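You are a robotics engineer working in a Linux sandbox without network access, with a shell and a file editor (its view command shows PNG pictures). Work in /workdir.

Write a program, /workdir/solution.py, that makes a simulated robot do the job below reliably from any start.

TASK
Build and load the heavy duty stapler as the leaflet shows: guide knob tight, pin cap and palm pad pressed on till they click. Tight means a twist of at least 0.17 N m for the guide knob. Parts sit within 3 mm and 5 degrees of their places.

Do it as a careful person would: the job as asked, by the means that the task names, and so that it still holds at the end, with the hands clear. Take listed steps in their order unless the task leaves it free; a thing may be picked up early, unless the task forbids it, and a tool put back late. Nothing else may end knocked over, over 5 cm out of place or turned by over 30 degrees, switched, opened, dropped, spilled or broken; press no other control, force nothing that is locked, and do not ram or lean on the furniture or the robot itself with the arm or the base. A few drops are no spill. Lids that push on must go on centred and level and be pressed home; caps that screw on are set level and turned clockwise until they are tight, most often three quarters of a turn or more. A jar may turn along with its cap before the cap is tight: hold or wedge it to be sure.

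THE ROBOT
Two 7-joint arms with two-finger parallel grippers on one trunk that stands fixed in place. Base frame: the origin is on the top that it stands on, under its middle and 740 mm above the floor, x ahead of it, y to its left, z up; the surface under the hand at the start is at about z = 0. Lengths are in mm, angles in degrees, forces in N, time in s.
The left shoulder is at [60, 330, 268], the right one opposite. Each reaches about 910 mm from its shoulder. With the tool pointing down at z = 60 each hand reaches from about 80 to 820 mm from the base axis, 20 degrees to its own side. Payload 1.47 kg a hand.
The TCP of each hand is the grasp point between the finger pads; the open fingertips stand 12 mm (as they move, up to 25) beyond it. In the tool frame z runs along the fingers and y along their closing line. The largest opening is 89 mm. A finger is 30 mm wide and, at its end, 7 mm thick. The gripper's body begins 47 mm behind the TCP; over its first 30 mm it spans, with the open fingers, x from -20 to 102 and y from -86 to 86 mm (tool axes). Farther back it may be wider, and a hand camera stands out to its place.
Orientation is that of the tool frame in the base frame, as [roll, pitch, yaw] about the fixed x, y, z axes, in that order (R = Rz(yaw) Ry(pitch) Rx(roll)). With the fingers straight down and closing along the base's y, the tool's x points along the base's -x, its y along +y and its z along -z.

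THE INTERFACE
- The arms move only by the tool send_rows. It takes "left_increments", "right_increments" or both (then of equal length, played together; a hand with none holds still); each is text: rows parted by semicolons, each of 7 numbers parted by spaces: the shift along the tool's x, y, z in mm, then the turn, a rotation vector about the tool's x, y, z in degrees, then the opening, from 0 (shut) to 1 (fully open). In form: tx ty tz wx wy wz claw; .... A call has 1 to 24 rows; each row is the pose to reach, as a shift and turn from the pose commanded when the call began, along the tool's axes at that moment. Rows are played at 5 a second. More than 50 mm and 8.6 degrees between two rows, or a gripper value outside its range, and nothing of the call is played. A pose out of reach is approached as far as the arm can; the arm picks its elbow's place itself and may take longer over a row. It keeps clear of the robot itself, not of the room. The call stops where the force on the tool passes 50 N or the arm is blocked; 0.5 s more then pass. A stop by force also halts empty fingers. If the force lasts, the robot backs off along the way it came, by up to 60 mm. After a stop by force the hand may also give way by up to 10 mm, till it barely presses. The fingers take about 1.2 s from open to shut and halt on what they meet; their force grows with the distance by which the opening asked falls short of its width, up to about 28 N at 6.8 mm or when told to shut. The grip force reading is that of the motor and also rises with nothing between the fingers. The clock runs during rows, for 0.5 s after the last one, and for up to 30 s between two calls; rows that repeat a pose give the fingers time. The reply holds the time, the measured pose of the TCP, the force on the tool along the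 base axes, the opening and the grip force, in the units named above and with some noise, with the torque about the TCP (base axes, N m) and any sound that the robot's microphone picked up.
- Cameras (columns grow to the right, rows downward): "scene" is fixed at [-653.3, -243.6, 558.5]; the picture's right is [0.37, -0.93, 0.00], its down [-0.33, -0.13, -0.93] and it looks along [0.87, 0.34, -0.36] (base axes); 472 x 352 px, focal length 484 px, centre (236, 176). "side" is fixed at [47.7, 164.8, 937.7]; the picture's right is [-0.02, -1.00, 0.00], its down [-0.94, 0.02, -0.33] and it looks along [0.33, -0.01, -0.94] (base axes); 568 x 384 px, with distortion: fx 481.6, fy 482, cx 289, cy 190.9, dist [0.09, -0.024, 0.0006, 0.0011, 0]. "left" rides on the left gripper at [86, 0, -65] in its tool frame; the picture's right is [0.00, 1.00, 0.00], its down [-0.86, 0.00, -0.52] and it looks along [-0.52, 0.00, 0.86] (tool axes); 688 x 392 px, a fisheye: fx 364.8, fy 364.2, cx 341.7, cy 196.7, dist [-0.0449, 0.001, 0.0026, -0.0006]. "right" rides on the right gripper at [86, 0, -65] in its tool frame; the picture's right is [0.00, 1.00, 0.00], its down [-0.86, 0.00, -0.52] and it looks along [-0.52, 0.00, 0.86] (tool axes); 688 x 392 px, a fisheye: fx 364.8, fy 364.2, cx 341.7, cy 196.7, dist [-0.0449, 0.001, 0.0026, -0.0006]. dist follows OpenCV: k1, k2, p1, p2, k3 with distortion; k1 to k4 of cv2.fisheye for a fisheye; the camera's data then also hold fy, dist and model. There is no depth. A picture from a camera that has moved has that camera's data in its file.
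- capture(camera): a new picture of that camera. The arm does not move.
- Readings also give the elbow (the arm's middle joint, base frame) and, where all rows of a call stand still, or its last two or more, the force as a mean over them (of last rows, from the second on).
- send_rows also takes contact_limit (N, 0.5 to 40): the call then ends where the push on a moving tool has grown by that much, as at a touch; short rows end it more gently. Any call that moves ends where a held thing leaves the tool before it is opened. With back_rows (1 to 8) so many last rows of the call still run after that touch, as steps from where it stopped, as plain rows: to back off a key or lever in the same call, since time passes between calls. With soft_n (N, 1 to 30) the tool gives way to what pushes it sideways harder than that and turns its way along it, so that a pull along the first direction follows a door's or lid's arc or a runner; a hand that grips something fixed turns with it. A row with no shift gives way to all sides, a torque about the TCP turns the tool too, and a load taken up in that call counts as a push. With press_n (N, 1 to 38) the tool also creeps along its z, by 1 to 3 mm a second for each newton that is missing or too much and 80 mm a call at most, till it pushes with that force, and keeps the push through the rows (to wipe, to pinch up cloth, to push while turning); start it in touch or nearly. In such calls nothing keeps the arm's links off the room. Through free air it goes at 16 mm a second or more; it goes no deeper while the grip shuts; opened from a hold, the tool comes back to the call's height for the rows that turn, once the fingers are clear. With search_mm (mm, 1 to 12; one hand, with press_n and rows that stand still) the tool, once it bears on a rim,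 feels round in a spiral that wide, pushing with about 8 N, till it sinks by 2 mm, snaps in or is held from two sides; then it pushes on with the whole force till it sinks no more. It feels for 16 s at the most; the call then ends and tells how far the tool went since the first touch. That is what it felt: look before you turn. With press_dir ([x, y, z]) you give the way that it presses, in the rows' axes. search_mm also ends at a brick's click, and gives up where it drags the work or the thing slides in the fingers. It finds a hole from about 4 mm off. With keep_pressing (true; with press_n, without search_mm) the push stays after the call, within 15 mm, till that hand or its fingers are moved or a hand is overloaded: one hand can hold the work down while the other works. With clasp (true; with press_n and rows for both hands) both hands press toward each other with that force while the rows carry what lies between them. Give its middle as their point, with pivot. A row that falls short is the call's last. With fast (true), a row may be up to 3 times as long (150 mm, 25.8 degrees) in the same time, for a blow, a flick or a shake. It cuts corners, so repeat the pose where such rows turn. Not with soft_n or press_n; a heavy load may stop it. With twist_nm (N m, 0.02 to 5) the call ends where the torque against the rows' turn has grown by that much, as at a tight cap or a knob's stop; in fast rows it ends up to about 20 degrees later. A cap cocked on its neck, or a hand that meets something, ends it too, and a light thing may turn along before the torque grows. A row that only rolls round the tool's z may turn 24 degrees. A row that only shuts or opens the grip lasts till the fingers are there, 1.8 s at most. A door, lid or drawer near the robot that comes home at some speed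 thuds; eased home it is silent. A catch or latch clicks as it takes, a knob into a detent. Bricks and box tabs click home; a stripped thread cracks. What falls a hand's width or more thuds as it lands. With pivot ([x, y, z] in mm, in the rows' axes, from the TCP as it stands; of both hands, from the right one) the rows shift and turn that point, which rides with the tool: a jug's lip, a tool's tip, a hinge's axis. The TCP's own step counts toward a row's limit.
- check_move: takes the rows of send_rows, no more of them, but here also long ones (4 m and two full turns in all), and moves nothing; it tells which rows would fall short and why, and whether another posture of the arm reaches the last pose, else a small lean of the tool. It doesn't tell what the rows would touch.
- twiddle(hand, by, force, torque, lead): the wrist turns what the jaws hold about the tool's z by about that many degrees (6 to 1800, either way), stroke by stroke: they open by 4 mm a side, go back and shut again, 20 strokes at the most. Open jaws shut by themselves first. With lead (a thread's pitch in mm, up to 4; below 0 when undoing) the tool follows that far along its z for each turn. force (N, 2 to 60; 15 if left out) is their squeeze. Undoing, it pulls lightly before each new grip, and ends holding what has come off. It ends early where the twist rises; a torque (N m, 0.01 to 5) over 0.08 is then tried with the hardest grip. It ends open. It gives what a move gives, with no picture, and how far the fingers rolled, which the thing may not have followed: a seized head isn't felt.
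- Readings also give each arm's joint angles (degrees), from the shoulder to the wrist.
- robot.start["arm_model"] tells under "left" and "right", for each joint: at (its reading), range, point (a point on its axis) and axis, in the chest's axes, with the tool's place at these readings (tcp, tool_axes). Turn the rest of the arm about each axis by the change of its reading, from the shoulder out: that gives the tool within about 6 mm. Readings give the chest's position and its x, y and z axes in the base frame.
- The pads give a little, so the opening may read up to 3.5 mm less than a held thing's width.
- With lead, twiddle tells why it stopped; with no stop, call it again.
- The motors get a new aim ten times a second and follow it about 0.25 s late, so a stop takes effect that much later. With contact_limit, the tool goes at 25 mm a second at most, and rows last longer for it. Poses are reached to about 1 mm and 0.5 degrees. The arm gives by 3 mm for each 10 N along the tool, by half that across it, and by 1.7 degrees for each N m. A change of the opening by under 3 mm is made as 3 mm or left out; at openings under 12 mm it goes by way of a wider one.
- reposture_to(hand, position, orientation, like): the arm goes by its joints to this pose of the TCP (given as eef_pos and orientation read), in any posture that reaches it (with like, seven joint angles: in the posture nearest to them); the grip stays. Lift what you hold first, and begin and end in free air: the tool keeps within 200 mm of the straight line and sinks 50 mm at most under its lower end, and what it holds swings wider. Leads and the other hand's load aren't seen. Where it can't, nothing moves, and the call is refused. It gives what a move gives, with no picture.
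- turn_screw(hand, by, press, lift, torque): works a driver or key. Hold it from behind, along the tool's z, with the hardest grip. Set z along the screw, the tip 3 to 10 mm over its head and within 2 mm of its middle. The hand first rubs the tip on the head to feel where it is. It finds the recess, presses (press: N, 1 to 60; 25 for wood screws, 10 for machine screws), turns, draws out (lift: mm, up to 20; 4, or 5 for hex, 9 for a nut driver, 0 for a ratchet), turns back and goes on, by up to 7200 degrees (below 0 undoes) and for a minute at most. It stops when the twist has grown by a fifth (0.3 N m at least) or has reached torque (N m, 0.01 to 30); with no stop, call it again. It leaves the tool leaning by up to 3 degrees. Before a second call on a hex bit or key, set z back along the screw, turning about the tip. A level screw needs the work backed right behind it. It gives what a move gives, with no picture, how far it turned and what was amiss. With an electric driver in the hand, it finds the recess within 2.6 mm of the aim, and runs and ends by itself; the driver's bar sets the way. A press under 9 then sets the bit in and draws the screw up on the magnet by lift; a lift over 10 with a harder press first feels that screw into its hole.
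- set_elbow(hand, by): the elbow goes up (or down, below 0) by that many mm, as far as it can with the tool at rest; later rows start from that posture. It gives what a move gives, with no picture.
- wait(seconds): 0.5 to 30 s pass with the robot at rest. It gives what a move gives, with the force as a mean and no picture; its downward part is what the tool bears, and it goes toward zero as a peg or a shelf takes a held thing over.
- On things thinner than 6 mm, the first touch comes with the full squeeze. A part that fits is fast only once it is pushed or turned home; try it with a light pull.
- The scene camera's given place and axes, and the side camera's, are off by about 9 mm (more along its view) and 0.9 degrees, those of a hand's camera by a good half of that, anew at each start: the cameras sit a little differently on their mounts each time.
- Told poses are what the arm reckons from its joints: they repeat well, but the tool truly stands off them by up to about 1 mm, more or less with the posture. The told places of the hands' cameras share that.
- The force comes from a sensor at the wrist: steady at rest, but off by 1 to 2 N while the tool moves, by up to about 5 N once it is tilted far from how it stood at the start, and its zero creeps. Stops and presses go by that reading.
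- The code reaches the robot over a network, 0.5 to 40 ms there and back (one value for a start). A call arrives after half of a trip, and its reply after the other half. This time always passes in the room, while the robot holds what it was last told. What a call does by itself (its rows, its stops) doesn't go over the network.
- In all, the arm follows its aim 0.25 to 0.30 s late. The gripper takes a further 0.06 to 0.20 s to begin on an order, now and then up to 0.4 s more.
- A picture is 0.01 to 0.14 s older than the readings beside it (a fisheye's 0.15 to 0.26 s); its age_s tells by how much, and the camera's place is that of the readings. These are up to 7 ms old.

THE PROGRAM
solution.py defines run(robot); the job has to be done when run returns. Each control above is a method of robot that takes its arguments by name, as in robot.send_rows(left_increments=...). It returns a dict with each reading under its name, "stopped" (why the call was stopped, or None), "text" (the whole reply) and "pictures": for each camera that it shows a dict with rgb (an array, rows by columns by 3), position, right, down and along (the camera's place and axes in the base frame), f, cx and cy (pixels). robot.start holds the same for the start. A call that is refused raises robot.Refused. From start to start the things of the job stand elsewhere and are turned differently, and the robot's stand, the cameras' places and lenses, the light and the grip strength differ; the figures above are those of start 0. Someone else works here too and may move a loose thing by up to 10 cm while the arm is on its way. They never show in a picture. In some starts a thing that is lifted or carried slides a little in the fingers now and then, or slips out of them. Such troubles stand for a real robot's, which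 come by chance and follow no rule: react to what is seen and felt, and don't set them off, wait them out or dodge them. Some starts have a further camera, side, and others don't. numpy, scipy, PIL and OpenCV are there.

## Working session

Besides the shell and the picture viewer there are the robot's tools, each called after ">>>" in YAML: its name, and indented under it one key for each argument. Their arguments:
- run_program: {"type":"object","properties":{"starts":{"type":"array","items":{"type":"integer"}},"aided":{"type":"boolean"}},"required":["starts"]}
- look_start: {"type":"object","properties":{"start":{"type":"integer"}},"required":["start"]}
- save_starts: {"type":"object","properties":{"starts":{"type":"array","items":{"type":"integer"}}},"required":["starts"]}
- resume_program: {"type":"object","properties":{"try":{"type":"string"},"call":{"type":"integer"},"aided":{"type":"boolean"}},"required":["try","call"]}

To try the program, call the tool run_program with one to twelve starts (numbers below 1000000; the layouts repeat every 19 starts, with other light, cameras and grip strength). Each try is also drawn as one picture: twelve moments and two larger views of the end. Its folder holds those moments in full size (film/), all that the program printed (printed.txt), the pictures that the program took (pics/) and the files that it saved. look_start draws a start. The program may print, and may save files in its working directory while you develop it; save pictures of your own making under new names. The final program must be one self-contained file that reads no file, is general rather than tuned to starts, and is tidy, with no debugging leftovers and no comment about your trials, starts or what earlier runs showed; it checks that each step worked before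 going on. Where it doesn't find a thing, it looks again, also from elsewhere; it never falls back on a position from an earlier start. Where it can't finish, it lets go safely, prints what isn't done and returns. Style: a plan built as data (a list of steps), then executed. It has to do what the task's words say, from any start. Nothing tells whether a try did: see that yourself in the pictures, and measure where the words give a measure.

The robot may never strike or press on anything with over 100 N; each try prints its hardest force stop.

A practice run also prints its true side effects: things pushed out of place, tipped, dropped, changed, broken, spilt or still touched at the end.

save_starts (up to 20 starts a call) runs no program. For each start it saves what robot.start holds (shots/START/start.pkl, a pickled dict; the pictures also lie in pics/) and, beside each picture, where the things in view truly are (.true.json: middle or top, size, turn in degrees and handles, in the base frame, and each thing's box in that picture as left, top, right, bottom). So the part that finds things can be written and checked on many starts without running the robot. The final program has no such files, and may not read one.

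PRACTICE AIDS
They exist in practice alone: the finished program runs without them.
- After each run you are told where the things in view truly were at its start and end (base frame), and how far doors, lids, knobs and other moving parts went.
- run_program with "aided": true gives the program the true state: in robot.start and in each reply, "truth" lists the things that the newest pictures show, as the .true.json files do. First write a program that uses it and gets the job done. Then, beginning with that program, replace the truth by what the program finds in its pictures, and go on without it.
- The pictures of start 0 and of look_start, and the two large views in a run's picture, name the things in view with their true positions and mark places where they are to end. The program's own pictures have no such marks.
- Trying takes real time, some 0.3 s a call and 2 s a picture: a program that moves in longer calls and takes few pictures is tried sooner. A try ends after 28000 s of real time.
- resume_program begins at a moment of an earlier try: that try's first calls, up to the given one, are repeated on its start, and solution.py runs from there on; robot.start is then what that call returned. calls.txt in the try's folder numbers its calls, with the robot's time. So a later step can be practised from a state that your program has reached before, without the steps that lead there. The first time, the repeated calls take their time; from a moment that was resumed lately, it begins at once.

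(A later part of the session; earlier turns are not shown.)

>>> run_program:
  starts: [1140,1167,1187,1208,1229,1249,1269,1285,1294,1321,1331,1367]
  aided: true

```text
start 1140: the program ran to its end; ended at 2007 s after 1352 calls; force stops 0; side effects: none; picture: runs/032_start1140/film.png
truly, at the start (base frame, mm): stapler base middle [352.0, 133.0, 42.0], turned -131.0 degrees; anvil middle [396.0, 464.0, 5.0], turned -57.0 degrees; paper guide middle [557.0, 270.0, 23.0], turned -135.0 degrees; return spring middle [537.0, 162.0, 9.0], turned -134.0 degrees; staple magazine middle [243.0, 51.0, 30.0], turned -135.0 degrees; copper staple strip middle [516.0, 354.0, 18.0], turned -135.0 degrees; copper staple strip middle [505.0, 416.0, 16.0], turned -33.0 degrees; sprung pusher middle [506.0, 280.0, 19.0], turned 144.0 degrees; stapler lever middle [196.0, 9.0, 48.0], turned -135.0 degrees; hinge pin middle [383.0, 333.0, 24.0], turned -45.0 degrees; guide knob middle [453.0, 162.0, 20.0], turned 77.0 degrees; pin cap middle [424.0, 222.0, 16.0], turned -135.0 degrees; palm pad middle [432.0, 296.0, 16.0], turned 84.0 degrees; stapler leaflet middle [550.0, -52.0, 133.0], turned -134.0 degrees; small parts board middle [460.0, 297.0, 13.0], turned -135.0 degrees; long parts board middle [223.0, 32.0, 13.0], turned -135.0 degrees
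truly, at the end (base frame, mm): stapler base middle [352.0, 133.0, 42.0], turned -131.0 degrees; anvil middle [259.0, 214.0, 23.0], turned 49.0 degrees; paper guide middle [293.0, 184.0, 23.0], turned -131.0 degrees; return spring middle [314.0, 167.0, 36.0], turned -144.0 degrees; staple magazine middle [353.0, 133.0, 64.0], turned -131.0 degrees; copper staple strip middle [279.0, 198.0, 67.0], turned -131.0 degrees; copper staple strip middle [313.0, 169.0, 67.0], turned -131.0 degrees; sprung pusher middle [358.0, 129.0, 67.0], turned -131.0 degrees; stapler lever middle [351.0, 135.0, 89.0], turned -131.0 degrees; hinge pin middle [440.0, 54.0, 68.0], turned -41.0 degrees; guide knob middle [294.0, 184.0, 35.0], turned 68.0 degrees; pin cap middle [462.0, 80.0, 68.0], turned -41.0 degrees; palm pad middle [262.0, 211.0, 121.0], turned 87.0 degrees; small parts board middle [460.0, 297.0, 13.0], turned -135.0 degrees; long parts board middle [223.0, 32.0, 13.0], turned -135.0 degrees; stapler leaflet middle [550.0, -52.0, 133.0], turned -134.0 degrees
#803 pusher: it catches 3 mm short
#1352 ALL DONE
#1352 t2006 pics 180 real 2966 cpu 276

start 1167: the program ran to its end; ended at 2989 s after 2043 calls; force stops 1, the hardest at 52 N; side effects: none; picture: runs/032_start1167/film.png
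truly, at the start (base frame, mm): stapler base middle [359.0, 142.0, 42.0], turned -138.0 degrees; anvil middle [377.0, 496.0, 5.0], turned 100.0 degrees; paper guide middle [548.0, 284.0, 23.0], turned 32.0 degrees; return spring middle [587.0, 212.0, 9.0], turned -136.0 degrees; staple magazine middle [243.0, 51.0, 30.0], turned -135.0 degrees; copper staple strip middle [451.0, 372.0, 18.0], turned -177.0 degrees; copper staple strip middle [482.0, 320.0, 18.0], turned -135.0 degrees; sprung pusher middle [445.0, 283.0, 19.0], turned -135.0 degrees; stapler lever middle [196.0, 9.0, 48.0], turned -135.0 degrees; hinge pin middle [383.0, 333.0, 24.0], turned -45.0 degrees; guide knob middle [496.0, 154.0, 11.0], turned 34.0 degrees; pin cap middle [424.0, 222.0, 16.0], turned -135.0 degrees; palm pad middle [529.0, 390.0, 13.0], turned 134.0 degrees; stapler leaflet middle [537.0, -61.0, 133.0], turned -133.0 degrees; long parts board middle [223.0, 32.0, 13.0], turned -135.0 degrees; small parts board middle [460.0, 297.0, 13.0], turned -135.0 degrees
truly, at the end (base frame, mm): stapler base middle [354.0, 137.0, 42.0], turned -139.0 degrees; anvil middle [272.0, 231.0, 23.0], turned -140.0 degrees; paper guide middle [302.0, 196.0, 23.0], turned -139.0 degrees; return spring middle [320.0, 176.0, 36.0], turned -32.0 degrees; staple magazine middle [354.0, 136.0, 64.0], turned -138.0 degrees; copper staple strip middle [318.0, 175.0, 67.0], turned -138.0 degrees; copper staple strip middle [289.0, 210.0, 67.0], turned -139.0 degrees; sprung pusher middle [358.0, 131.0, 67.0], turned -137.0 degrees; stapler lever middle [352.0, 138.0, 89.0], turned -138.0 degrees; hinge pin middle [424.0, 42.0, 68.0], turned -50.0 degrees; guide knob middle [303.0, 196.0, 35.0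], turned -125.0 degrees; pin cap middle [574.0, 138.0, 10.0], turned 21.0 degrees; palm pad middle [529.0, 390.0, 13.0], turned 134.0 degrees; stapler leaflet middle [537.0, -61.0, 133.0], turned -133.0 degrees; small parts board middle [460.0, 297.0, 13.0], turned -135.0 degrees; long parts board middle [223.0, 32.0, 13.0], turned -135.0 degrees
#88 anvil: it is no longer where it was
#1023 pin cap: the left hand was stopped: stopped in row 1 (left hand): the force on the tool passed its limit at 52 N (the readings are from after the stop); the commanded pose is now the measured one
#1339 pin cap: the left hand was stopped: stopped in row 3 (right hand): the arm was blocked; the commanded pose is now the measured one
#1643 pin cap: it did not click
#1766 pin cap: the hinge pin has left its place
#2039 pin cap: the left hand was stopped: stopped in row 3 (right hand): the arm was blocked; the commanded pose is now the measured one
#2043 FAILED pin cap
#2043 t2989 pics 284 real 4415 cpu 347

start 1187: the program ran to its end; ended at 2164 s after 1523 calls; force stops 0; side effects: none; picture: runs/032_start1187/film.png
truly, at the start (base frame, mm): stapler base middle [333.0, 136.0, 42.0], turned -131.0 degrees; anvil middle [444.0, 500.0, 5.0], turned 27.0 degrees; paper guide middle [576.0, 285.0, 23.0], turned -81.0 degrees; return spring middle [549.0, 188.0, 9.0], turned 46.0 degrees; staple magazine middle [253.0, 52.0, 30.0], turned -133.0 degrees; copper staple strip middle [510.0, 368.0, 18.0], turned 126.0 degrees; copper staple strip middle [482.0, 320.0, 18.0], turned -135.0 degrees; sprung pusher middle [445.0, 283.0, 19.0], turned -135.0 degrees; stapler lever middle [208.0, 8.0, 48.0], turned -133.0 degrees; hinge pin middle [383.0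, 333.0, 24.0], turned -45.0 degrees; guide knob middle [467.0, 180.0, 20.0], turned -135.0 degrees; pin cap middle [436.0, 214.0, 16.0], turned -99.0 degrees; palm pad middle [376.0, 238.0, 16.0], turned 166.0 degrees; stapler leaflet middle [566.0, -17.0, 133.0], turned -139.0 degrees; long parts board middle [233.0, 32.0, 13.0], turned -133.0 degrees; small parts board middle [460.0, 297.0, 13.0], turned -135.0 degrees
truly, at the end (base frame, mm): stapler base middle [333.0, 135.0, 42.0], turned -131.0 degrees; anvil middle [240.0, 217.0, 23.0], turned 49.0 degrees; paper guide middle [275.0, 186.0, 23.0], turned -131.0 degrees; return spring middle [295.0, 169.0, 36.0], turned 156.0 degrees; staple magazine middle [334.0, 135.0, 64.0], turned -131.0 degrees; copper staple strip middle [293.0, 170.0, 67.0], turned 49.0 degrees; copper staple strip middle [259.0, 199.0, 67.0], turned -131.0 degrees; sprung pusher middle [340.0, 131.0, 67.0], turned -131.0 degrees; stapler lever middle [331.0, 138.0, 89.0], turned -131.0 degrees; hinge pin middle [420.0, 56.0, 68.0], turned -41.0 degrees; guide knob middle [274.0, 187.0, 35.0], turned -147.0 degrees; pin cap middle [442.0, 82.0, 68.0], turned -41.0 degrees; palm pad middle [243.0, 215.0, 121.0], turned 158.0 degrees; long parts board middle [233.0, 32.0, 13.0], turned -133.0 degrees; small parts board middle [460.0, 297.0, 13.0], turned -135.0 degrees; stapler leaflet middle [566.0, -17.0, 133.0], turned -139.0 degrees
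#957 pin cap: it is not seen in its place
#1141 pin cap: it is not to be seen
#1523 ALL DONE
#1523 t2164 pics 241 real 3103 cpu 303

start 1208: the program ran to its end; ended at 2365 s after 1619 calls; force stops 0; side effects: none; picture: runs/032_start1208/film.png
truly, at the start (base frame, mm): stapler base middle [355.0, 145.0, 42.0], turned -138.0 degrees; anvil middle [521.0, 461.0, 5.0], turned -65.0 degrees; paper guide middle [557.0, 270.0, 23.0], turned -135.0 degrees; return spring middle [530.0, 166.0, 9.0], turned 48.0 degrees; staple magazine middle [243.0, 51.0, 30.0], turned -135.0 degrees; copper staple strip middle [515.0, 382.0, 18.0], turned 35.0 degrees; copper staple strip middle [482.0, 320.0, 18.0], turned -135.0 degrees; sprung pusher middle [445.0, 283.0, 19.0], turned -135.0 degrees; stapler lever middle [196.0, 9.0, 48.0], turned -135.0 degrees; hinge pin middle [383.0, 333.0, 24.0], turned -45.0 degrees; guide knob middle [436.0, 156.0, 11.0], turned 143.0 degrees; pin cap middle [424.0, 222.0, 16.0], turned -135.0 degrees; palm pad middle [386.0, 263.0, 16.0], turned -135.0 degrees; stapler leaflet middle [620.0, 21.0, 133.0], turned -133.0 degrees; long parts board middle [223.0, 32.0, 13.0], turned -135.0 degrees; small parts board middle [460.0, 297.0, 13.0], turned -135.0 degrees
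truly, at the end (base frame, mm): stapler base middle [355.0, 145.0, 42.0], turned -138.0 degrees; anvil middle [272.0, 236.0, 23.0], turned 42.0 degrees; paper guide middle [303.0, 202.0, 23.0], turned -138.0 degrees; return spring middle [321.0, 182.0, 36.0], turned 19.0 degrees; staple magazine middle [355.0, 145.0, 64.0], turned -138.0 degrees; copper staple strip middle [289.0, 217.0, 67.0], turned 42.0 degrees; copper staple strip middle [320.0, 184.0, 67.0], turned -137.0 degrees; sprung pusher middle [359.0, 140.0, 67.0], turned -138.0 degrees; stapler lever middle [354.0, 147.0, 89.0], turned -138.0 degrees; hinge pin middle [432.0, 56.0, 68.0], turned -48.0 degrees; guide knob middle [302.0, 202.0, 35.0], turned -120.0 degrees; pin cap middle [457.0, 79.0, 68.0], turned -48.0 degrees; palm pad middle [276.0, 234.0, 121.0], turned -149.0 degrees; small parts board middle [460.0, 297.0, 13.0], turned -135.0 degrees; long parts board middle [223.0, 32.0, 13.0], turned -135.0 degrees; stapler leaflet middle [620.0, 21.0, 133.0], turned -133.0 degrees
#453 return spring: it slipped out of the fingers
#601 return spring: it slipped out of the fingers
#1270 pin cap: it slipped out of the fingers
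#1619 ALL DONE
#1619 t2365 pics 248 real 3369 cpu 321

start 1229: the program ran to its end; ended at 1706 s after 1183 calls; force stops 0; side effects: none; picture: runs/032_start1229/film.png
truly, at the start (base frame, mm): stapler base middle [363.0, 147.0, 42.0], turned -133.0 degrees; anvil middle [511.0, 461.0, 5.0], turned -1.0 degrees; paper guide middle [606.0, 273.0, 13.0], turned 84.0 degrees; return spring middle [548.0, 187.0, 9.0], turned 45.0 degrees; staple magazine middle [243.0, 51.0, 30.0], turned -135.0 degrees; copper staple strip middle [486.0, 356.0, 18.0], turned -136.0 degrees; copper staple strip middle [515.0, 262.0, 18.0], turned -132.0 degrees; sprung pusher middle [445.0, 283.0, 19.0], turned -135.0 degrees; stapler lever middle [196.0, 9.0, 48.0], turned -135.0 degrees; hinge pin middle [383.0, 333.0, 24.0], turned -45.0 degrees; guide knob middle [467.0, 180.0, 20.0], turned -135.0 degrees; pin cap middle [424.0, 222.0, 16.0], turned -135.0 degrees; palm pad middle [386.0, 263.0, 16.0], turned -135.0 degrees; stapler leaflet middle [556.0, -25.0, 133.0], turned -135.0 degrees; long parts board middle [223.0, 32.0, 13.0], turned -135.0 degrees; small parts board middle [460.0, 297.0, 13.0], turned -135.0 degrees
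truly, at the end (base frame, mm): stapler base middle [310.0, 225.0, 42.0], turned -131.0 degrees; anvil middle [216.0, 306.0, 23.0], turned 50.0 degrees; paper guide middle [251.0, 276.0, 23.0], turned -131.0 degrees; return spring middle [548.0, 187.0, 9.0], turned 45.0 degrees; staple magazine middle [243.0, 51.0, 30.0], turned -135.0 degrees; copper staple strip middle [486.0, 356.0, 18.0], turned -136.0 degrees; copper staple strip middle [515.0, 262.0, 18.0], turned -132.0 degrees; sprung pusher middle [445.0, 283.0, 19.0], turned -135.0 degrees; stapler lever middle [196.0, 9.0, 48.0], turned -135.0 degrees; hinge pin middle [383.0, 333.0, 24.0], turned -45.0 degrees; guide knob middle [374.0, 530.0, 12.0], turned -136.0 degrees; pin cap middle [424.0, 222.0, 16.0], turned -135.0 degrees; palm pad middle [386.0, 263.0, 16.0], turned -135.0 degrees; small parts board middle [460.0, 297.0, 13.0], turned -135.0 degrees
#449 guide knob: it does not stay the right way up
#683 guide knob: it does not stay the right way up
#947 guide knob: it does not stay the right way up
#1181 guide knob: it does not stay the right way up
#1183 FAILED guide knob
#1183 t1706 pics 201 real 2274 cpu 244

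start 1249: the program ran to its end; ended at 2570 s after 1757 calls; force stops 0; side effects: none; picture: runs/032_start1249/film.png
truly, at the start (base frame, mm): stapler base middle [340.0, 146.0, 42.0], turned -128.0 degrees; anvil middle [479.0, 414.0, 13.0], turned 152.0 degrees; paper guide middle [588.0, 293.0, 20.0], turned -96.0 degrees; return spring middle [534.0, 158.0, 9.0], turned 45.0 degrees; staple magazine middle [243.0, 51.0, 30.0], turned -135.0 degrees; copper staple strip middle [519.0, 372.0, 18.0], turned 119.0 degrees; copper staple strip middle [482.0, 320.0, 18.0], turned -135.0 degrees; sprung pusher middle [445.0, 283.0, 19.0], turned -135.0 degrees; stapler lever middle [196.0, 9.0, 48.0], turned -135.0 degrees; hinge pin middle [383.0, 333.0, 24.0], turned -45.0 degrees; guide knob middle [440.0, 152.0, 11.0], turned -78.0 degrees; pin cap middle [408.0, 213.0, 16.0], turned -1.0 degrees; palm pad middle [386.0, 263.0, 16.0], turned -135.0 degrees; stapler leaflet middle [591.0, -7.0, 133.0], turned -136.0 degrees; small parts board middle [460.0, 297.0, 13.0], turned -135.0 degrees; long parts board middle [223.0, 32.0, 13.0], turned -135.0 degrees
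truly, at the end (base frame, mm): stapler base middle [340.0, 146.0, 42.0], turned -129.0 degrees; anvil middle [243.0, 223.0, 23.0], turned -128.0 degrees; paper guide middle [279.0, 193.0, 23.0], turned -128.0 degrees; return spring middle [300.0, 177.0, 36.0], turned 72.0 degrees; staple magazine middle [341.0, 145.0, 64.0], turned -129.0 degrees; copper staple strip middle [299.0, 178.0, 67.0], turned 52.0 degrees; copper staple strip middle [264.0, 206.0, 67.0], turned -128.0 degrees; sprung pusher middle [345.0, 142.0, 67.0], turned -128.0 degrees; stapler lever middle [338.0, 147.0, 89.0], turned -129.0 degrees; hinge pin middle [431.0, 70.0, 68.0], turned -39.0 degrees; guide knob middle [279.0, 194.0, 35.0], turned -44.0 degrees; pin cap middle [452.0, 97.0, 68.0], turned 141.0 degrees; palm pad middle [386.0, 263.0, 16.0], turned -135.0 degrees; long parts board middle [223.0, 32.0, 13.0], turned -135.0 degrees; stapler leaflet middle [591.0, -7.0, 133.0], turned -136.0 degrees
#1061 pin cap: it is not seen in its place
#1268 pin cap: it is not to be seen
#1546 pin cap: there is no room to take it
#1755 pin cap: it is not to be seen
#1757 FAILED pin cap
#1757 t2570 pics 279 real 3752 cpu 534

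start 1269: the program ran to its end; ended at 1839 s after 1236 calls; force stops 0; side effects: none; picture: runs/032_start1269/film.png
truly, at the start (base frame, mm): stapler base middle [343.0, 135.0, 42.0], turned -133.0 degrees; anvil middle [437.0, 514.0, 5.0], turned -47.0 degrees; paper guide middle [626.0, 265.0, 14.0], turned 50.0 degrees; return spring middle [546.0, 179.0, 9.0], turned 42.0 degrees; staple magazine middle [243.0, 51.0, 30.0], turned -135.0 degrees; copper staple strip middle [521.0, 381.0, 18.0], turned 6.0 degrees; copper staple strip middle [518.0, 280.0, 18.0], turned 120.0 degrees; sprung pusher middle [445.0, 283.0, 19.0], turned -135.0 degrees; stapler lever middle [196.0, 9.0, 48.0], turned -135.0 degrees; hinge pin middle [383.0, 333.0, 24.0], turned -45.0 degrees; guide knob middle [467.0, 180.0, 20.0], turned -135.0 degrees; pin cap middle [481.0, 222.0, 16.0], turned -93.0 degrees; palm pad middle [409.0, 204.0, 16.0], turned 179.0 degrees; stapler leaflet middle [577.0, -4.0, 133.0], turned -134.0 degrees; small parts board middle [460.0, 297.0, 13.0], turned -135.0 degrees; long parts board middle [223.0, 32.0, 13.0], turned -135.0 degrees
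truly, at the end (base frame, mm): stapler base middle [343.0, 135.0, 42.0], turned -133.0 degrees; anvil middle [253.0, 219.0, 23.0], turned 47.0 degrees; paper guide middle [286.0, 188.0, 23.0], turned -134.0 degrees; return spring middle [306.0, 170.0, 36.0], turned 109.0 degrees; staple magazine middle [343.0, 135.0, 64.0], turned -133.0 degrees; copper staple strip middle [271.0, 201.0, 67.0], turned 47.0 degrees; copper staple strip middle [305.0, 171.0, 67.0], turned 48.0 degrees; sprung pusher middle [348.0, 130.0, 67.0], turned -133.0 degrees; stapler lever middle [341.0, 136.0, 89.0], turned -133.0 degrees; hinge pin middle [427.0, 52.0, 68.0], turned -43.0 degrees; guide knob middle [286.0, 188.0, 35.0], turned -168.0 degrees; pin cap middle [450.0, 77.0, 68.0], turned -43.0 degrees; palm pad middle [255.0, 216.0, 121.0], turned 168.0 degrees; long parts board middle [223.0, 32.0, 13.0], turned -135.0 degrees; small parts board middle [460.0, 297.0, 13.0], turned -135.0 degrees; stapler leaflet middle [577.0, -4.0, 133.0], turned -134.0 degrees
#1236 ALL DONE
#1236 t1839 pics 157 real 2786 cpu 241

start 1285: the program ran to its end; ended at 2521 s after 1808 calls; force stops 0; side effects: none; picture: runs/032_start1285/film.png
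truly, at the start (base frame, mm): stapler base middle [307.0, 98.0, 42.0], turned -140.0 degrees; anvil middle [467.0, 452.0, 5.0], turned -161.0 degrees; paper guide middle [542.0, 266.0, 21.0], turned -164.0 degrees; return spring middle [469.0, 182.0, 26.0], turned -135.0 degrees; staple magazine middle [208.0, 16.0, 30.0], turned -135.0 degrees; copper staple strip middle [462.0, 124.0, 10.0], turned -48.0 degrees; copper staple strip middle [448.0, 348.0, 18.0], turned 117.0 degrees; sprung pusher middle [410.0, 247.0, 19.0], turned -135.0 degrees; stapler lever middle [161.0, -27.0, 48.0], turned -135.0 degrees; hinge pin middle [348.0, 298.0, 24.0], turned -45.0 degrees; guide knob middle [431.0, 144.0, 20.0], turned -135.0 degrees; pin cap middle [389.0, 187.0, 16.0], turned -135.0 degrees; palm pad middle [327.0, 200.0, 13.0], turned 135.0 degrees; stapler leaflet middle [490.0, -107.0, 133.0], turned -137.0 degrees; small parts board middle [424.0, 262.0, 13.0], turned -135.0 degrees; long parts board middle [187.0, -4.0, 13.0], turned -135.0 degrees
truly, at the end (base frame, mm): stapler base middle [307.0, 99.0, 42.0], turned -140.0 degrees; anvil middle [227.0, 193.0, 23.0], turned -140.0 degrees; paper guide middle [257.0, 158.0, 23.0], turned -140.0 degrees; return spring middle [274.0, 137.0, 36.0], turned 178.0 degrees; staple magazine middle [307.0, 98.0, 64.0], turned -139.0 degrees; copper staple strip middle [273.0, 138.0, 67.0], turned -140.0 degrees; copper staple strip middle [243.0, 172.0, 67.0], turned 41.0 degrees; sprung pusher middle [312.0, 93.0, 67.0], turned -139.0 degrees; stapler lever middle [306.0, 101.0, 89.0], turned -140.0 degrees; hinge pin middle [382.0, 7.0, 68.0], turned -50.0 degrees; guide knob middle [257.0, 158.0, 35.0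], turned -144.0 degrees; pin cap middle [408.0, 29.0, 68.0], turned -50.0 degrees; palm pad middle [230.0, 190.0, 121.0], turned 92.0 degrees; small parts board middle [424.0, 262.0, 13.0], turned -135.0 degrees; long parts board middle [187.0, -4.0, 13.0], turned -135.0 degrees; stapler leaflet middle [490.0, -107.0, 133.0], turned -137.0 degrees
#1045 pin cap: it is not seen in its place
#1428 pin cap: there is no room to take it
#1806 ALL DONE
#1806 t2521 pics 284 real 3790 cpu 521

start 1294: the program ran to its end; ended at 1720 s after 1194 calls; force stops 0; side effects: none; picture: runs/032_start1294/film.png
truly, at the start (base frame, mm): stapler base middle [337.0, 124.0, 42.0], turned -130.0 degrees; anvil middle [424.0, 430.0, 12.0], turned 124.0 degrees; paper guide middle [626.0, 290.0, 14.0], turned 74.0 degrees; return spring middle [505.0, 181.0, 26.0], turned -168.0 degrees; staple magazine middle [243.0, 51.0, 30.0], turned -135.0 degrees; copper staple strip middle [556.0, 343.0, 18.0], turned -43.0 degrees; copper staple strip middle [482.0, 320.0, 18.0], turned -135.0 degrees; sprung pusher middle [445.0, 283.0, 19.0], turned -135.0 degrees; stapler lever middle [196.0, 9.0, 48.0], turned -135.0 degrees; hinge pin middle [383.0, 333.0, 24.0], turned -45.0 degrees; guide knob middle [437.0, 153.0, 11.0], turned 172.0 degrees; pin cap middle [418.0, 207.0, 16.0], turned 142.0 degrees; palm pad middle [386.0, 263.0, 16.0], turned -135.0 degrees; stapler leaflet middle [536.0, -58.0, 133.0], turned -135.0 degrees; small parts board middle [460.0, 297.0, 13.0], turned -135.0 degrees; long parts board middle [223.0, 32.0, 13.0], turned -135.0 degrees
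truly, at the end (base frame, mm): stapler base middle [337.0, 124.0, 42.0], turned -131.0 degrees; anvil middle [243.0, 204.0, 23.0], turned -131.0 degrees; paper guide middle [278.0, 175.0, 23.0], turned -131.0 degrees; return spring middle [299.0, 157.0, 36.0], turned 153.0 degrees; staple magazine middle [337.0, 123.0, 64.0], turned -130.0 degrees; copper staple strip middle [262.0, 187.0, 67.0], turned -130.0 degrees; copper staple strip middle [297.0, 158.0, 67.0], turned -130.0 degrees; sprung pusher middle [343.0, 119.0, 67.0], turned -130.0 degrees; stapler lever middle [335.0, 125.0, 89.0], turned -130.0 degrees; hinge pin middle [425.0, 45.0, 68.0], turned -41.0 degrees; guide knob middle [278.0, 175.0, 35.0], turned -92.0 degrees; pin cap middle [447.0, 71.0, 68.0], turned -41.0 degrees; palm pad middle [246.0, 201.0, 121.0], turned -144.0 degrees; long parts board middle [223.0, 32.0, 13.0], turned -135.0 degrees; small parts board middle [460.0, 297.0, 13.0], turned -135.0 degrees; stapler leaflet middle [536.0, -58.0, 133.0], turned -135.0 degrees
#1194 ALL DONE
#1194 t1720 pics 159 real 2645 cpu 240

start 1321: the program ran to its end; ended at 1798 s after 1233 calls; force stops 0; side effects: none; picture: runs/032_start1321/film.png
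truly, at the start (base frame, mm): stapler base middle [337.0, 129.0, 42.0], turned -138.0 degrees; anvil middle [490.0, 473.0, 5.0], turned -68.0 degrees; paper guide middle [557.0, 270.0, 23.0], turned -135.0 degrees; return spring middle [504.0, 217.0, 26.0], turned -135.0 degrees; staple magazine middle [243.0, 51.0, 30.0], turned -135.0 degrees; copper staple strip middle [540.0, 340.0, 18.0], turned 129.0 degrees; copper staple strip middle [467.0, 368.0, 18.0], turned 101.0 degrees; sprung pusher middle [445.0, 283.0, 19.0], turned -135.0 degrees; stapler lever middle [196.0, 9.0, 48.0], turned -135.0 degrees; hinge pin middle [383.0, 333.0, 24.0], turned -45.0 degrees; guide knob middle [399.0, 146.0, 12.0], turned -53.0 degrees; pin cap middle [497.0, 295.0, 16.0], turned 71.0 degrees; palm pad middle [386.0, 263.0, 16.0], turned -135.0 degrees; stapler leaflet middle [504.0, -80.0, 133.0], turned -136.0 degrees; small parts board middle [460.0, 297.0, 13.0], turned -135.0 degrees; long parts board middle [223.0, 32.0, 13.0], turned -135.0 degrees
truly, at the end (base frame, mm): stapler base middle [337.0, 128.0, 42.0], turned -138.0 degrees; anvil middle [253.0, 220.0, 23.0], turned 43.0 degrees; paper guide middle [284.0, 185.0, 23.0], turned -138.0 degrees; return spring middle [302.0, 166.0, 36.0], turned 173.0 degrees; staple magazine middle [336.0, 128.0, 64.0], turned -137.0 degrees; copper staple strip middle [300.0, 167.0, 67.0], turned 43.0 degrees; copper staple strip middle [269.0, 200.0, 67.0], turned 43.0 degrees; sprung pusher middle [340.0, 123.0, 67.0], turned -137.0 degrees; stapler lever middle [335.0, 131.0, 89.0], turned -137.0 degrees; hinge pin middle [414.0, 40.0, 68.0], turned -48.0 degrees; guide knob middle [284.0, 186.0, 35.0],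 turned -180.0 degrees; pin cap middle [439.0, 63.0, 68.0], turned 132.0 degrees; palm pad middle [256.0, 216.0, 121.0], turned -133.0 degrees; small parts board middle [460.0, 297.0, 13.0], turned -135.0 degrees; long parts board middle [223.0, 32.0, 13.0], turned -135.0 degrees; stapler leaflet middle [504.0, -80.0, 133.0], turned -136.0 degrees
#1233 ALL DONE
#1233 t1798 pics 163 real 2726 cpu 239

start 1331: the program ran to its end; ended at 1947 s after 1354 calls; force stops 0; side effects: none; picture: runs/032_start1331/film.png
truly, at the start (base frame, mm): stapler base middle [331.0, 127.0, 42.0], turned -138.0 degrees; anvil middle [511.0, 464.0, 5.0], turned -98.0 degrees; paper guide middle [590.0, 289.0, 20.0], turned -10.0 degrees; return spring middle [537.0, 239.0, 26.0], turned -167.0 degrees; staple magazine middle [243.0, 51.0, 30.0], turned -135.0 degrees; copper staple strip middle [562.0, 368.0, 6.0], turned -147.0 degrees; copper staple strip middle [480.0, 391.0, 18.0], turned -65.0 degrees; sprung pusher middle [457.0, 176.0, 18.0], turned 165.0 degrees; stapler lever middle [196.0, 9.0, 48.0], turned -135.0 degrees; hinge pin middle [383.0, 333.0, 24.0], turned -45.0 degrees; guide knob middle [495.0, 341.0, 20.0], turned 111.0 degrees; pin cap middle [448.0, 239.0, 16.0], turned -108.0 degrees; palm pad middle [386.0, 263.0, 16.0], turned -135.0 degrees; stapler leaflet middle [505.0, -81.0, 133.0], turned -139.0 degrees; small parts board middle [460.0, 297.0, 13.0], turned -135.0 degrees; long parts board middle [223.0, 32.0, 13.0], turned -135.0 degrees
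truly, at the end (base frame, mm): stapler base middle [331.0, 127.0, 42.0], turned -138.0 degrees; anvil middle [248.0, 218.0, 23.0], turned 42.0 degrees; paper guide middle [279.0, 185.0, 23.0], turned -138.0 degrees; return spring middle [296.0, 164.0, 36.0], turned 144.0 degrees; staple magazine middle [331.0, 127.0, 64.0], turned -138.0 degrees; copper staple strip middle [296.0, 165.0, 67.0], turned -138.0 degrees; copper staple strip middle [265.0, 199.0, 67.0], turned -138.0 degrees; sprung pusher middle [336.0, 121.0, 67.0], turned -138.0 degrees; stapler lever middle [329.0, 129.0, 89.0], turned -138.0 degrees; hinge pin middle [409.0, 38.0, 68.0], turned -48.0 degrees; guide knob middle [279.0, 185.0, 35.0], turned 96.0 degrees; pin cap middle [434.0, 61.0, 68.0], turned -48.0 degrees; palm pad middle [250.0, 215.0, 121.0], turned -137.0 degrees; small parts board middle [460.0, 297.0, 13.0], turned -135.0 degrees; long parts board middle [223.0, 32.0, 13.0], turned -135.0 degrees; stapler leaflet middle [505.0, -81.0, 133.0], turned -139.0 degrees
#95 anvil: it slipped out of the fingers
#1354 ALL DONE
#1354 t1947 pics 186 real 2927 cpu 271

start 1367: the program ran to its end; ended at 1689 s after 1147 calls; force stops 0; side effects: none; picture: runs/032_start1367/film.png
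truly, at the start (base frame, mm): stapler base middle [337.0, 143.0, 42.0], turned -136.0 degrees; anvil middle [433.0, 495.0, 5.0], turned -95.0 degrees; paper guide middle [565.0, 304.0, 23.0], turned -108.0 degrees; return spring middle [530.0, 361.0, 26.0], turned 106.0 degrees; staple magazine middle [247.0, 52.0, 30.0], turned -136.0 degrees; copper staple strip middle [467.0, 370.0, 18.0], turned 130.0 degrees; copper staple strip middle [482.0, 320.0, 18.0], turned -135.0 degrees; sprung pusher middle [493.0, 243.0, 19.0], turned -20.0 degrees; stapler lever middle [199.0, 10.0, 48.0], turned -136.0 degrees; hinge pin middle [383.0, 333.0, 24.0], turned -45.0 degrees; guide knob middle [514.0, 115.0, 11.0], turned -115.0 degrees; pin cap middle [409.0, 218.0, 16.0], turned -33.0 degrees; palm pad middle [386.0, 263.0, 16.0], turned -135.0 degrees; stapler leaflet middle [565.0, -13.0, 133.0], turned -138.0 degrees; long parts board middle [226.0, 33.0, 13.0], turned -136.0 degrees; small parts board middle [460.0, 297.0, 13.0], turned -135.0 degrees
truly, at the end (base frame, mm): stapler base middle [337.0, 143.0, 42.0], turned -136.0 degrees; anvil middle [251.0, 231.0, 23.0], turned -136.0 degrees; paper guide middle [284.0, 198.0, 23.0], turned -136.0 degrees; return spring middle [302.0, 179.0, 36.0], turned 53.0 degrees; staple magazine middle [337.0, 141.0, 64.0], turned -136.0 degrees; copper staple strip middle [269.0, 211.0, 67.0], turned 44.0 degrees; copper staple strip middle [300.0, 179.0, 67.0], turned -136.0 degrees; sprung pusher middle [342.0, 137.0, 67.0], turned -135.0 degrees; stapler lever middle [336.0, 144.0, 89.0], turned -136.0 degrees; hinge pin middle [418.0, 57.0, 68.0], turned -46.0 degrees; guide knob middle [283.0, 198.0, 35.0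], turned -70.0 degrees; pin cap middle [442.0, 81.0, 68.0], turned 134.0 degrees; palm pad middle [254.0, 228.0, 121.0], turned -138.0 degrees; small parts board middle [460.0, 297.0, 13.0], turned -135.0 degrees; long parts board middle [226.0, 33.0, 13.0], turned -136.0 degrees; stapler leaflet middle [565.0, -13.0, 133.0], turned -138.0 degrees
#1147 ALL DONE
#1147 t1689 pics 159 real 2568 cpu 256
```

```bash
cd /workdir && wc -l src/*.py && du -sh runs && ls runs | tail -30 && cat src/70_job.py
```

```text
   98 src/10_math.py
  277 src/20_shapes.py
  206 src/30_hand.py
  260 src/40_view.py
  213 src/45_find.py
  139 src/50_grasp.py
  183 src/60_scene.py
  367 src/70_job.py
   51 src/90_plan.py
 1794 total
3.0G	runs
029_start16
029_start2
029_start3
029_start4
029_start7
030_start16
031_start11
031_start12
031_start13
031_start14
031_start15
031_start17
031_start18
031_start3
031_start6
031_start7
031_start8
031_start9
032_start1140
032_start1167
032_start1187
032_start1208
032_start1229
032_start1249
032_start1269
032_start1285
032_start1294
032_start1321
032_start1331
032_start1367

# ---------------------------------------------------------------- the work

PARKED = TO_BENCH @ shift(200, -200, 420) @ downward(180)
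TIGHT, FIRM_TWIST = 0.17, 0.24
HARDEST_PRESS = 43.0
MOST_TROUBLES = 8


@dataclass(eq=False)
class Step:
    """One part's way into the stapler.

    home: its pose in the frame of the thing that it goes `on`.  way: the offsets from there that it passes, up to
    where it comes to rest under a light push.  key: its point that most needs to be in place.
    loose: how many of the parts just before it can still be knocked out of their places.
    """
    name: str
    shape: Shape
    pinches: list
    on: str
    home: np.ndarray
    way: list
    actions: list
    key: tuple = (0, 0, 0)
    loose: int = 1


class Job:
    """The hands, what they know of the scene, and the actions that the steps are made of."""

    def __init__(self, robot, plan):
        readings = dict(robot.start)
        self.hand, self.helper = Hand(robot, "left", readings), Hand(robot, "right", readings)
        self.scene = Scene(self.hand, {step.name: step.shape for step in plan})
        self.plan, self.fastened, self.failed_grips = plan, set(), []
        self.grasp, self.source, self.backing = None, None, None

    def home(self, step):
        return self.scene.places[step.on] @ step.home

    def waypoints(self, step):
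        """The places that the part passes, and at last its home."""
        return apply(self.scene.places[step.on], step.home[:3, 3] + np.array([*step.way, (0, 0, 0)]))

    def on_its_way(self, step, place, first):
        """Whether a part at that pose is lined up between one of its waypoints and its home."""
        points = self.waypoints(step)
        return (norm(np.linspace(points[first], points[-1], 40) - place[:3, 3], axis=1).min() < 3
                and step.shape.apart(place, self.home(step))[1] < 10)

    def held(self):
        return self.hand.pose @ inv(self.grasp.tool)

    def is_fast(self, step):
        """Whether the held part may already be screwed or clicked on."""
        return any(step.way[-1]) and self.on_its_way(step, self.held(), -2)

    def carry(self, step, place):
        load = apply(inv(self.grasp.tool), step.shape.skin[::5])
        self.hand.travel(place @ self.grasp.tool, self.scene.bodies(), load)

    def pick(self, step, grasp):
        hand, scene = self.hand, self.scene
        tool = scene.places[step.name] @ grasp.tool
        hand.grip(grasp.opening)
        hand.travel(pose(35 * way_out(tool)) @ tool, scene.bodies())
        if scene.search(step.name, [scene.picture()]).judge(scene.places[step.name], LEVEL / 3)[0] < 0.2:
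            raise Trouble("it is no longer where it was")
        self.failed_grips.append(tool)
        hand.move(tool, contact_limit=5)
        if apart(hand.pose, tool)[0] > 2.5:
            raise Trouble("the fingers met something")
        hand.grip(0)
        if hand.width < 4 or (abs(hand.width - grasp.width) > 3 and not grasp.rough):
            raise Trouble("the fingers did not close on it")
        miss = step_between(inv(grasp.tool), inv(hand.pose) @ scene.places.pop(step.name))
        grasp.tool = inv(nudged(inv(grasp.tool), miss * (1, 0, 1, 0, 1, 0)))
        self.grasp, hand.held_width = grasp, hand.width
        self.source = self.held()
        if not self.is_fast(step):
            self.withdraw(step)
        self.failed_grips = []

    def withdraw(self, step):
        """Draw the held part up from where it is, or back along its way."""
        hand, points = self.hand, self.waypoints(step)
        back = points[-3] - self.held()[:3, 3] if self.on_its_way(step, self.held(), -3) else np.zeros(3)
        if not hand.move(pose(back) @ hand.pose, pose(back + 20 * Z) @ hand.pose, contact_limit=9):
            raise Trouble("it does not come free")

    def set_down(self, step, place):
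        self.carry(step, shift(z=20) @ place)
        self.hand.weigh()
        self.hand.move(shift(z=-3) @ place @ self.grasp.tool, pace=2.5, contact_limit=3)
        self.let_go(step)

    def planner(self, step):
        scene = self.scene
        scene.locate(step.name)
        return Planner(self.hand.arm, step.shape, scene.places[step.name], scene.bodies(step.name), self.failed_grips)

    def put_aside(self, step, planner, must_turn=False):
        grasp = planner.to_table(step.pinches, must_turn) or planner.to_table(planner.rough_pinches(), must_turn)
        if not grasp:
            self.failed_grips = []
            raise Trouble("there is no room to take it")
        self.pick(step, grasp)
        self.set_down(step, grasp.goal)

    def take(self, step):
        """Pick the part up so that it can be fitted; one that lies wrong for that is first turned up on the table."""
        for turns in range(6):
            planner = self.planner(step)
            grasp = planner.best(step.pinches, self.scene.places[step.on] @ pose(step.way[-1]) @ step.home @ planner.twins)
            if grasp:
                return self.pick(step, grasp)
            self.put_aside(step, planner, must_turn=turns > 0)
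        raise Trouble("it does not stay the right way up")

    def look_at_load(self, step):
        """See how the part sits in the fingers now; tells how far it has slid."""
        view = self.scene.picture().among(self.scene.bodies())
        before = self.held()
        mark, place = find_in_fingers(step.shape, before, view)
        if mark < 0.1:
            raise Trouble("it sits askew in the fingers")
        self.grasp.tool = inv(place) @ self.hand.pose
        return apart(before, place)[0]

    def advance(self, step, goal, way, to_rest):
        """Bring the held part along `way` to the goal, feeling round for the opening if it catches.

        Gives the side offset at which it got there.
        """
        hand = self.hand

        def short():
            return (goal - self.held())[:3, 3] @ way

        def go(offset, **limits):
            tool = pose(offset) @ goal @ self.grasp.tool
            return hand.move(tool, pace=np.clip(apart(hand.pose, tool)[0] / 8, 1, 2.5), **limits)

        rings = [apply(swing(Z, way) @ turn(a * Z), r * Y) for r, n in ((1.2, 6), (2.4, 10)) for a in np.arange(n) * 360 / n]
        offset, offsets, nearest = np.zeros(3), [], np.inf
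        while True:
            if go(offset + 5 * to_rest * way, contact_limit=4) and to_rest and hand.wrench[:3] @ way > -1.5:
                raise Trouble("there is nothing for it to rest on")
            if short() > 1.8 and (nearest == np.inf or step.shape.long):
                self.look_at_load(step)
            if short() < 1.8:
                return offset
            if short() < nearest - 1.5:
                nearest, offsets = short(), [offset + ring for ring in rings]
                if not step.shape.long and press({hand: way}, 7, lambda: short() < max(1.8, nearest - 2.5)):
                    offset = (self.held() - goal)[:3, 3] + short() * way
                    continue
                press({hand: way}, 0)
            hand.move(pose((short() - nearest - 3) * way) @ hand.pose)
            if not offsets or not go(offsets[0] - (nearest + 3) * way, contact_limit=4):
                raise Trouble(f"it catches {nearest:.0f} mm short")
            offset = offsets.pop(0)

    def seat(self, step):
        """Bring the held part along its way to where it rests."""
        if self.is_fast(step):
            return self.hand.weigh()
        points, axes, offset = self.waypoints(step)[:-1], self.grasp.goal[:3, :3], np.zeros(3)
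        self.carry(step, pose(points[0], axes))
        if self.look_at_load(step) > 1:
            self.hand.move(pose(points[0], axes) @ self.grasp.tool)
        self.hand.weigh()
        for k, point in enumerate(points[1:], 1):
            offset += self.advance(step, pose(point + offset, axes), unit(point - points[k - 1]), k == len(points) - 1)

    def let_go(self, step):
        hand = self.hand
        press({hand: -Z}, 0)
        self.scene.places[step.name] = self.held()
        hand.grip(self.grasp.width + 6)
        self.grasp = None
        hand.move(pose(40 * way_out(hand.pose)) @ hand.pose, pace=10)

    def screw_tight(self, step):
        """Turn the held knob clockwise, stroke by stroke, till it takes a firm twist."""
        hand = self.hand

        def roll(degrees, pace=23, **limits):
            angles = np.linspace(0, degrees, int(abs(degrees) / pace) + 2)[1:]
            return hand.nudge(*(np.r_[0, 0, 0, a * hand.pose[:3, 2]] for a in [*angles, degrees, degrees]), **limits)

        for _ in range(30):
            press({hand: -Z}, 4)
            if not roll(np.clip(hand.joints[6] + 100, 20, 180), twist_nm=0.1):
                twists = []
                while len(twists) < 6 or (len(twists) < 24 and 0.06 < np.mean(twists[-6:]) < FIRM_TWIST):
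                    roll(2)
                    twists.append(-hand.wrench[3:] @ hand.pose[:3, 2])
                if np.mean(twists[-6:]) > TIGHT + 0.02:
                    self.fastened.add(step.name)
                    return roll(-1)
            hand.grip(self.grasp.width + 10)
            roll(-np.clip(80 - hand.joints[6], 20, 180))
            centre = self.waypoints(step)[-1] + (reach_of(self.grasp.width) + 3.5) * Z
            hand.move(pose(centre) @ downward(heading(hand.pose[:, 0])))
            hand.weigh()
            hand.grip(0)
            hand.held_width = self.grasp.width
        raise Trouble("it does not get tight")

    def back_pin(self, step):
        """Set the other hand's shut fingers against the pin's head."""
        base, helper = self.scene.places["base"], self.helper
        tool = fingertip_pose(apply(self.scene.places["hinge pin"], PIN.high * Z), -base[:3, 0], downward(325))
        self.backing = pose(14 * base[:3, 0] + 160 * Z) @ tool
        joints = helper.arm.posture(self.backing)
        if joints is None:
            raise Trouble("the right hand cannot reach the pin")
        helper.grip(0)
        helper.reposture(self.backing, joints)
        helper.move(shift(z=-120) @ self.backing)
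        helper.move(shift(z=-160) @ self.backing, contact_limit=5)
        helper.weigh()
        helper.move(pose(-6 * base[:3, 0]) @ tool, pace=2, contact_limit=3)
        if apart(helper.pose, tool)[0] > 5:
            raise Trouble("the right hand did not find the pin's head")

    def stand_back(self, step=None):
        if self.backing is not None:
            backing, self.backing = self.backing, None
            self.helper.move(pose(14 * self.scene.places["base"][:3, 0]) @ self.helper.pose, backing)
        self.helper.reposture(PARKED, self.helper.arm.posture(PARKED))

    def press_home(self, step):
        """Press on the part's top with shut fingers till it clicks."""
        hand = self.hand
        home = self.home(step)
        way, top = -home[:3, 2], self.waypoints(step)[-2] + step.shape.high[2] * home[:3, 2]
        tool = fingertip_pose(top, way, self.scene.places["base"] @ downward(180, -40 if way[2] > -0.5 else 0))
        hand.grip(0)
        hand.travel(pose(30 * Z - 12 * way) @ tool, self.scene.bodies())
        hand.move(pose(-12 * way) @ tool, contact_limit=5)
        hand.weigh()
        hand.move(pose(4 * way) @ tool, pace=2, contact_limit=3)
        pushes = {hand: way} | ({} if self.backing is None else {self.helper: -way})
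        clicked = press(pushes, HARDEST_PRESS, lambda: "heard" in hand.readings or (hand.pose - tool)[:3, 3] @ way > 12)
        if clicked and "heard" in hand.readings:
            self.fastened.add(step.name)
        press(pushes, 0)
        hand.move(pose(-12 * way) @ hand.pose, pose(40 * Z - 12 * way) @ hand.pose, pace=10)
        if step.name not in self.fastened:
            raise Trouble("it did not click")

    def measure(self, step, views):
        """Measure a part that should be at home, unless it shows better elsewhere near by; gives the mark."""
        scene = self.scene
        home = scene.places[step.name] = self.home(step)
        search = scene.search(step.name, views)
        there = max((search.judge(home, leeway) for leeway in (LEVEL, FREE)), key=mark_of)
        elsewhere = scene.examine(step.name, views)
        mark, scene.places[step.name] = elsewhere if elsewhere[0] > max(there[0] + 0.08, SURE) else there
        return mark

    def is_home(self, step):
        place, home = self.scene.places[step.name], self.home(step)
        distance, tilt = step.shape.apart(place, home)
        return (max(distance, norm(apply(place, step.key) - apply(home, step.key))) < 2.8 and tilt < 5
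                and (step.name in self.fastened or not any(step.way[-1])))

    def shows_home(self, step, views):
        return self.measure(step, views) > (GOOD if step.shape.long else LIKELY) and self.is_home(step)

    def inspect(self, step, spots):
        """Close views of these spots of the stapler, in which the thing that the part goes on is measured."""
        scene = self.scene
        views = scene.inspect(spots)
        if step.on != "base":
            scene.places[step.on] = scene.search(step.on, views).judge(scene.places[step.on], FREE)[1]
        return views

    def check(self, step):
        """See that the part is at home."""
        spots = apply(inv(self.scene.places["base"]) @ self.home(step), step.shape.spots)
        if not self.shows_home(step, self.inspect(step, [(spot, 180) for spot in spots])):
            raise Trouble("it is not seen in its place")
        self.scene.fitted.append(step.name)

    def uncover(self, step):
        """Take a long part off the stapler, since it hides what is under it."""
        if step.shape.long and self.scene.places.get(step.name, np.eye(4))[2, 3] > 55:
            self.put_aside(step, self.planner(step))

    def review(self, step):
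        """Look the stapler over before a step goes on: an earlier part that has left its place must be fitted anew."""
        views, k = self.inspect(step, ALL_SIDES), self.plan.index(step)
        for earlier in self.plan[max(k - step.loose, 0):k]:
            mark = self.measure(earlier, views)
            if earlier.name in self.scene.fitted and (mark < -0.05 or (mark > LIKELY and not self.is_home(earlier))):
                self.uncover(step)
                self.scene.fitted.remove(earlier.name)
                raise Trouble(f"the {earlier.name} has left its place")
        return views

    def take_stock(self, step):
        """After a trouble, find the part and see how things stand; it may be at home after all."""
        self.scene.locate(step.name)
        if not self.is_home(step):
            self.uncover(step)
        views = self.review(step)
        if apart(self.scene.places[step.name], self.home(step))[0] < 5 and self.shows_home(step, views):
            self.scene.fitted.append(step.name)

    def recover(self, step):
        """Get both hands empty and clear; a held part goes back to where it was taken from."""
        hand = self.hand
        if self.backing is not None:
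            self.stand_back()
        if self.grasp and not hand.held_width and not step.shape.long and self.on_its_way(step, self.held(), 0):
            self.scene.places[step.name] = self.home(step)
        if self.grasp and hand.held_width:
            try:
                if not self.is_fast(step):
                    self.withdraw(step)
                    self.set_down(step, self.source)
            except Trouble as trouble:
                print(f"{step.name}: {trouble}")
            if self.grasp and hand.held_width:
                self.let_go(step)
        self.grasp = None
        hand.grip(max(hand.opening, hand.width + 6))
        hand.move(pose(30 * way_out(hand.pose)) @ hand.pose, pace=10)

    def steps_left(self):
        return [step for step in self.plan if step.name not in self.scene.fitted]

    def work(self):
        """Carry out the steps in their order; after a trouble, get clear, take stock and go on from there."""
        troubles, upset = [], None
        while self.steps_left():
            step = self.steps_left()[0]
            try:
                if upset:
                    self.recover(upset)
                    if troubles.count(step) >= MOST_TROUBLES:
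                        return
                    upset = None
                    if troubles.count(step) % 2 == 0:
                        self.scene.survey()
                    self.take_stock(step)
                else:
                    for action in [*step.actions, Job.check]:
                        action(self, step)
            except Trouble as trouble:
                print(f"{step.name}: {trouble}")
                upset = upset or step
                troubles.append(step)
                if troubles.count(step) > MOST_TROUBLES + 1:
                    return


def fingertip_pose(point, way, orientation):
    """The pose, so turned, at which the shut fingers' foremost edge along `way` is at that point."""
    corners = fingers(0).corners @ orientation[:3, :3].T
    ahead = corners @ way
    return pose(point - corners[ahead > ahead.max() - 0.6].mean(0), orientation[:3, :3])
```

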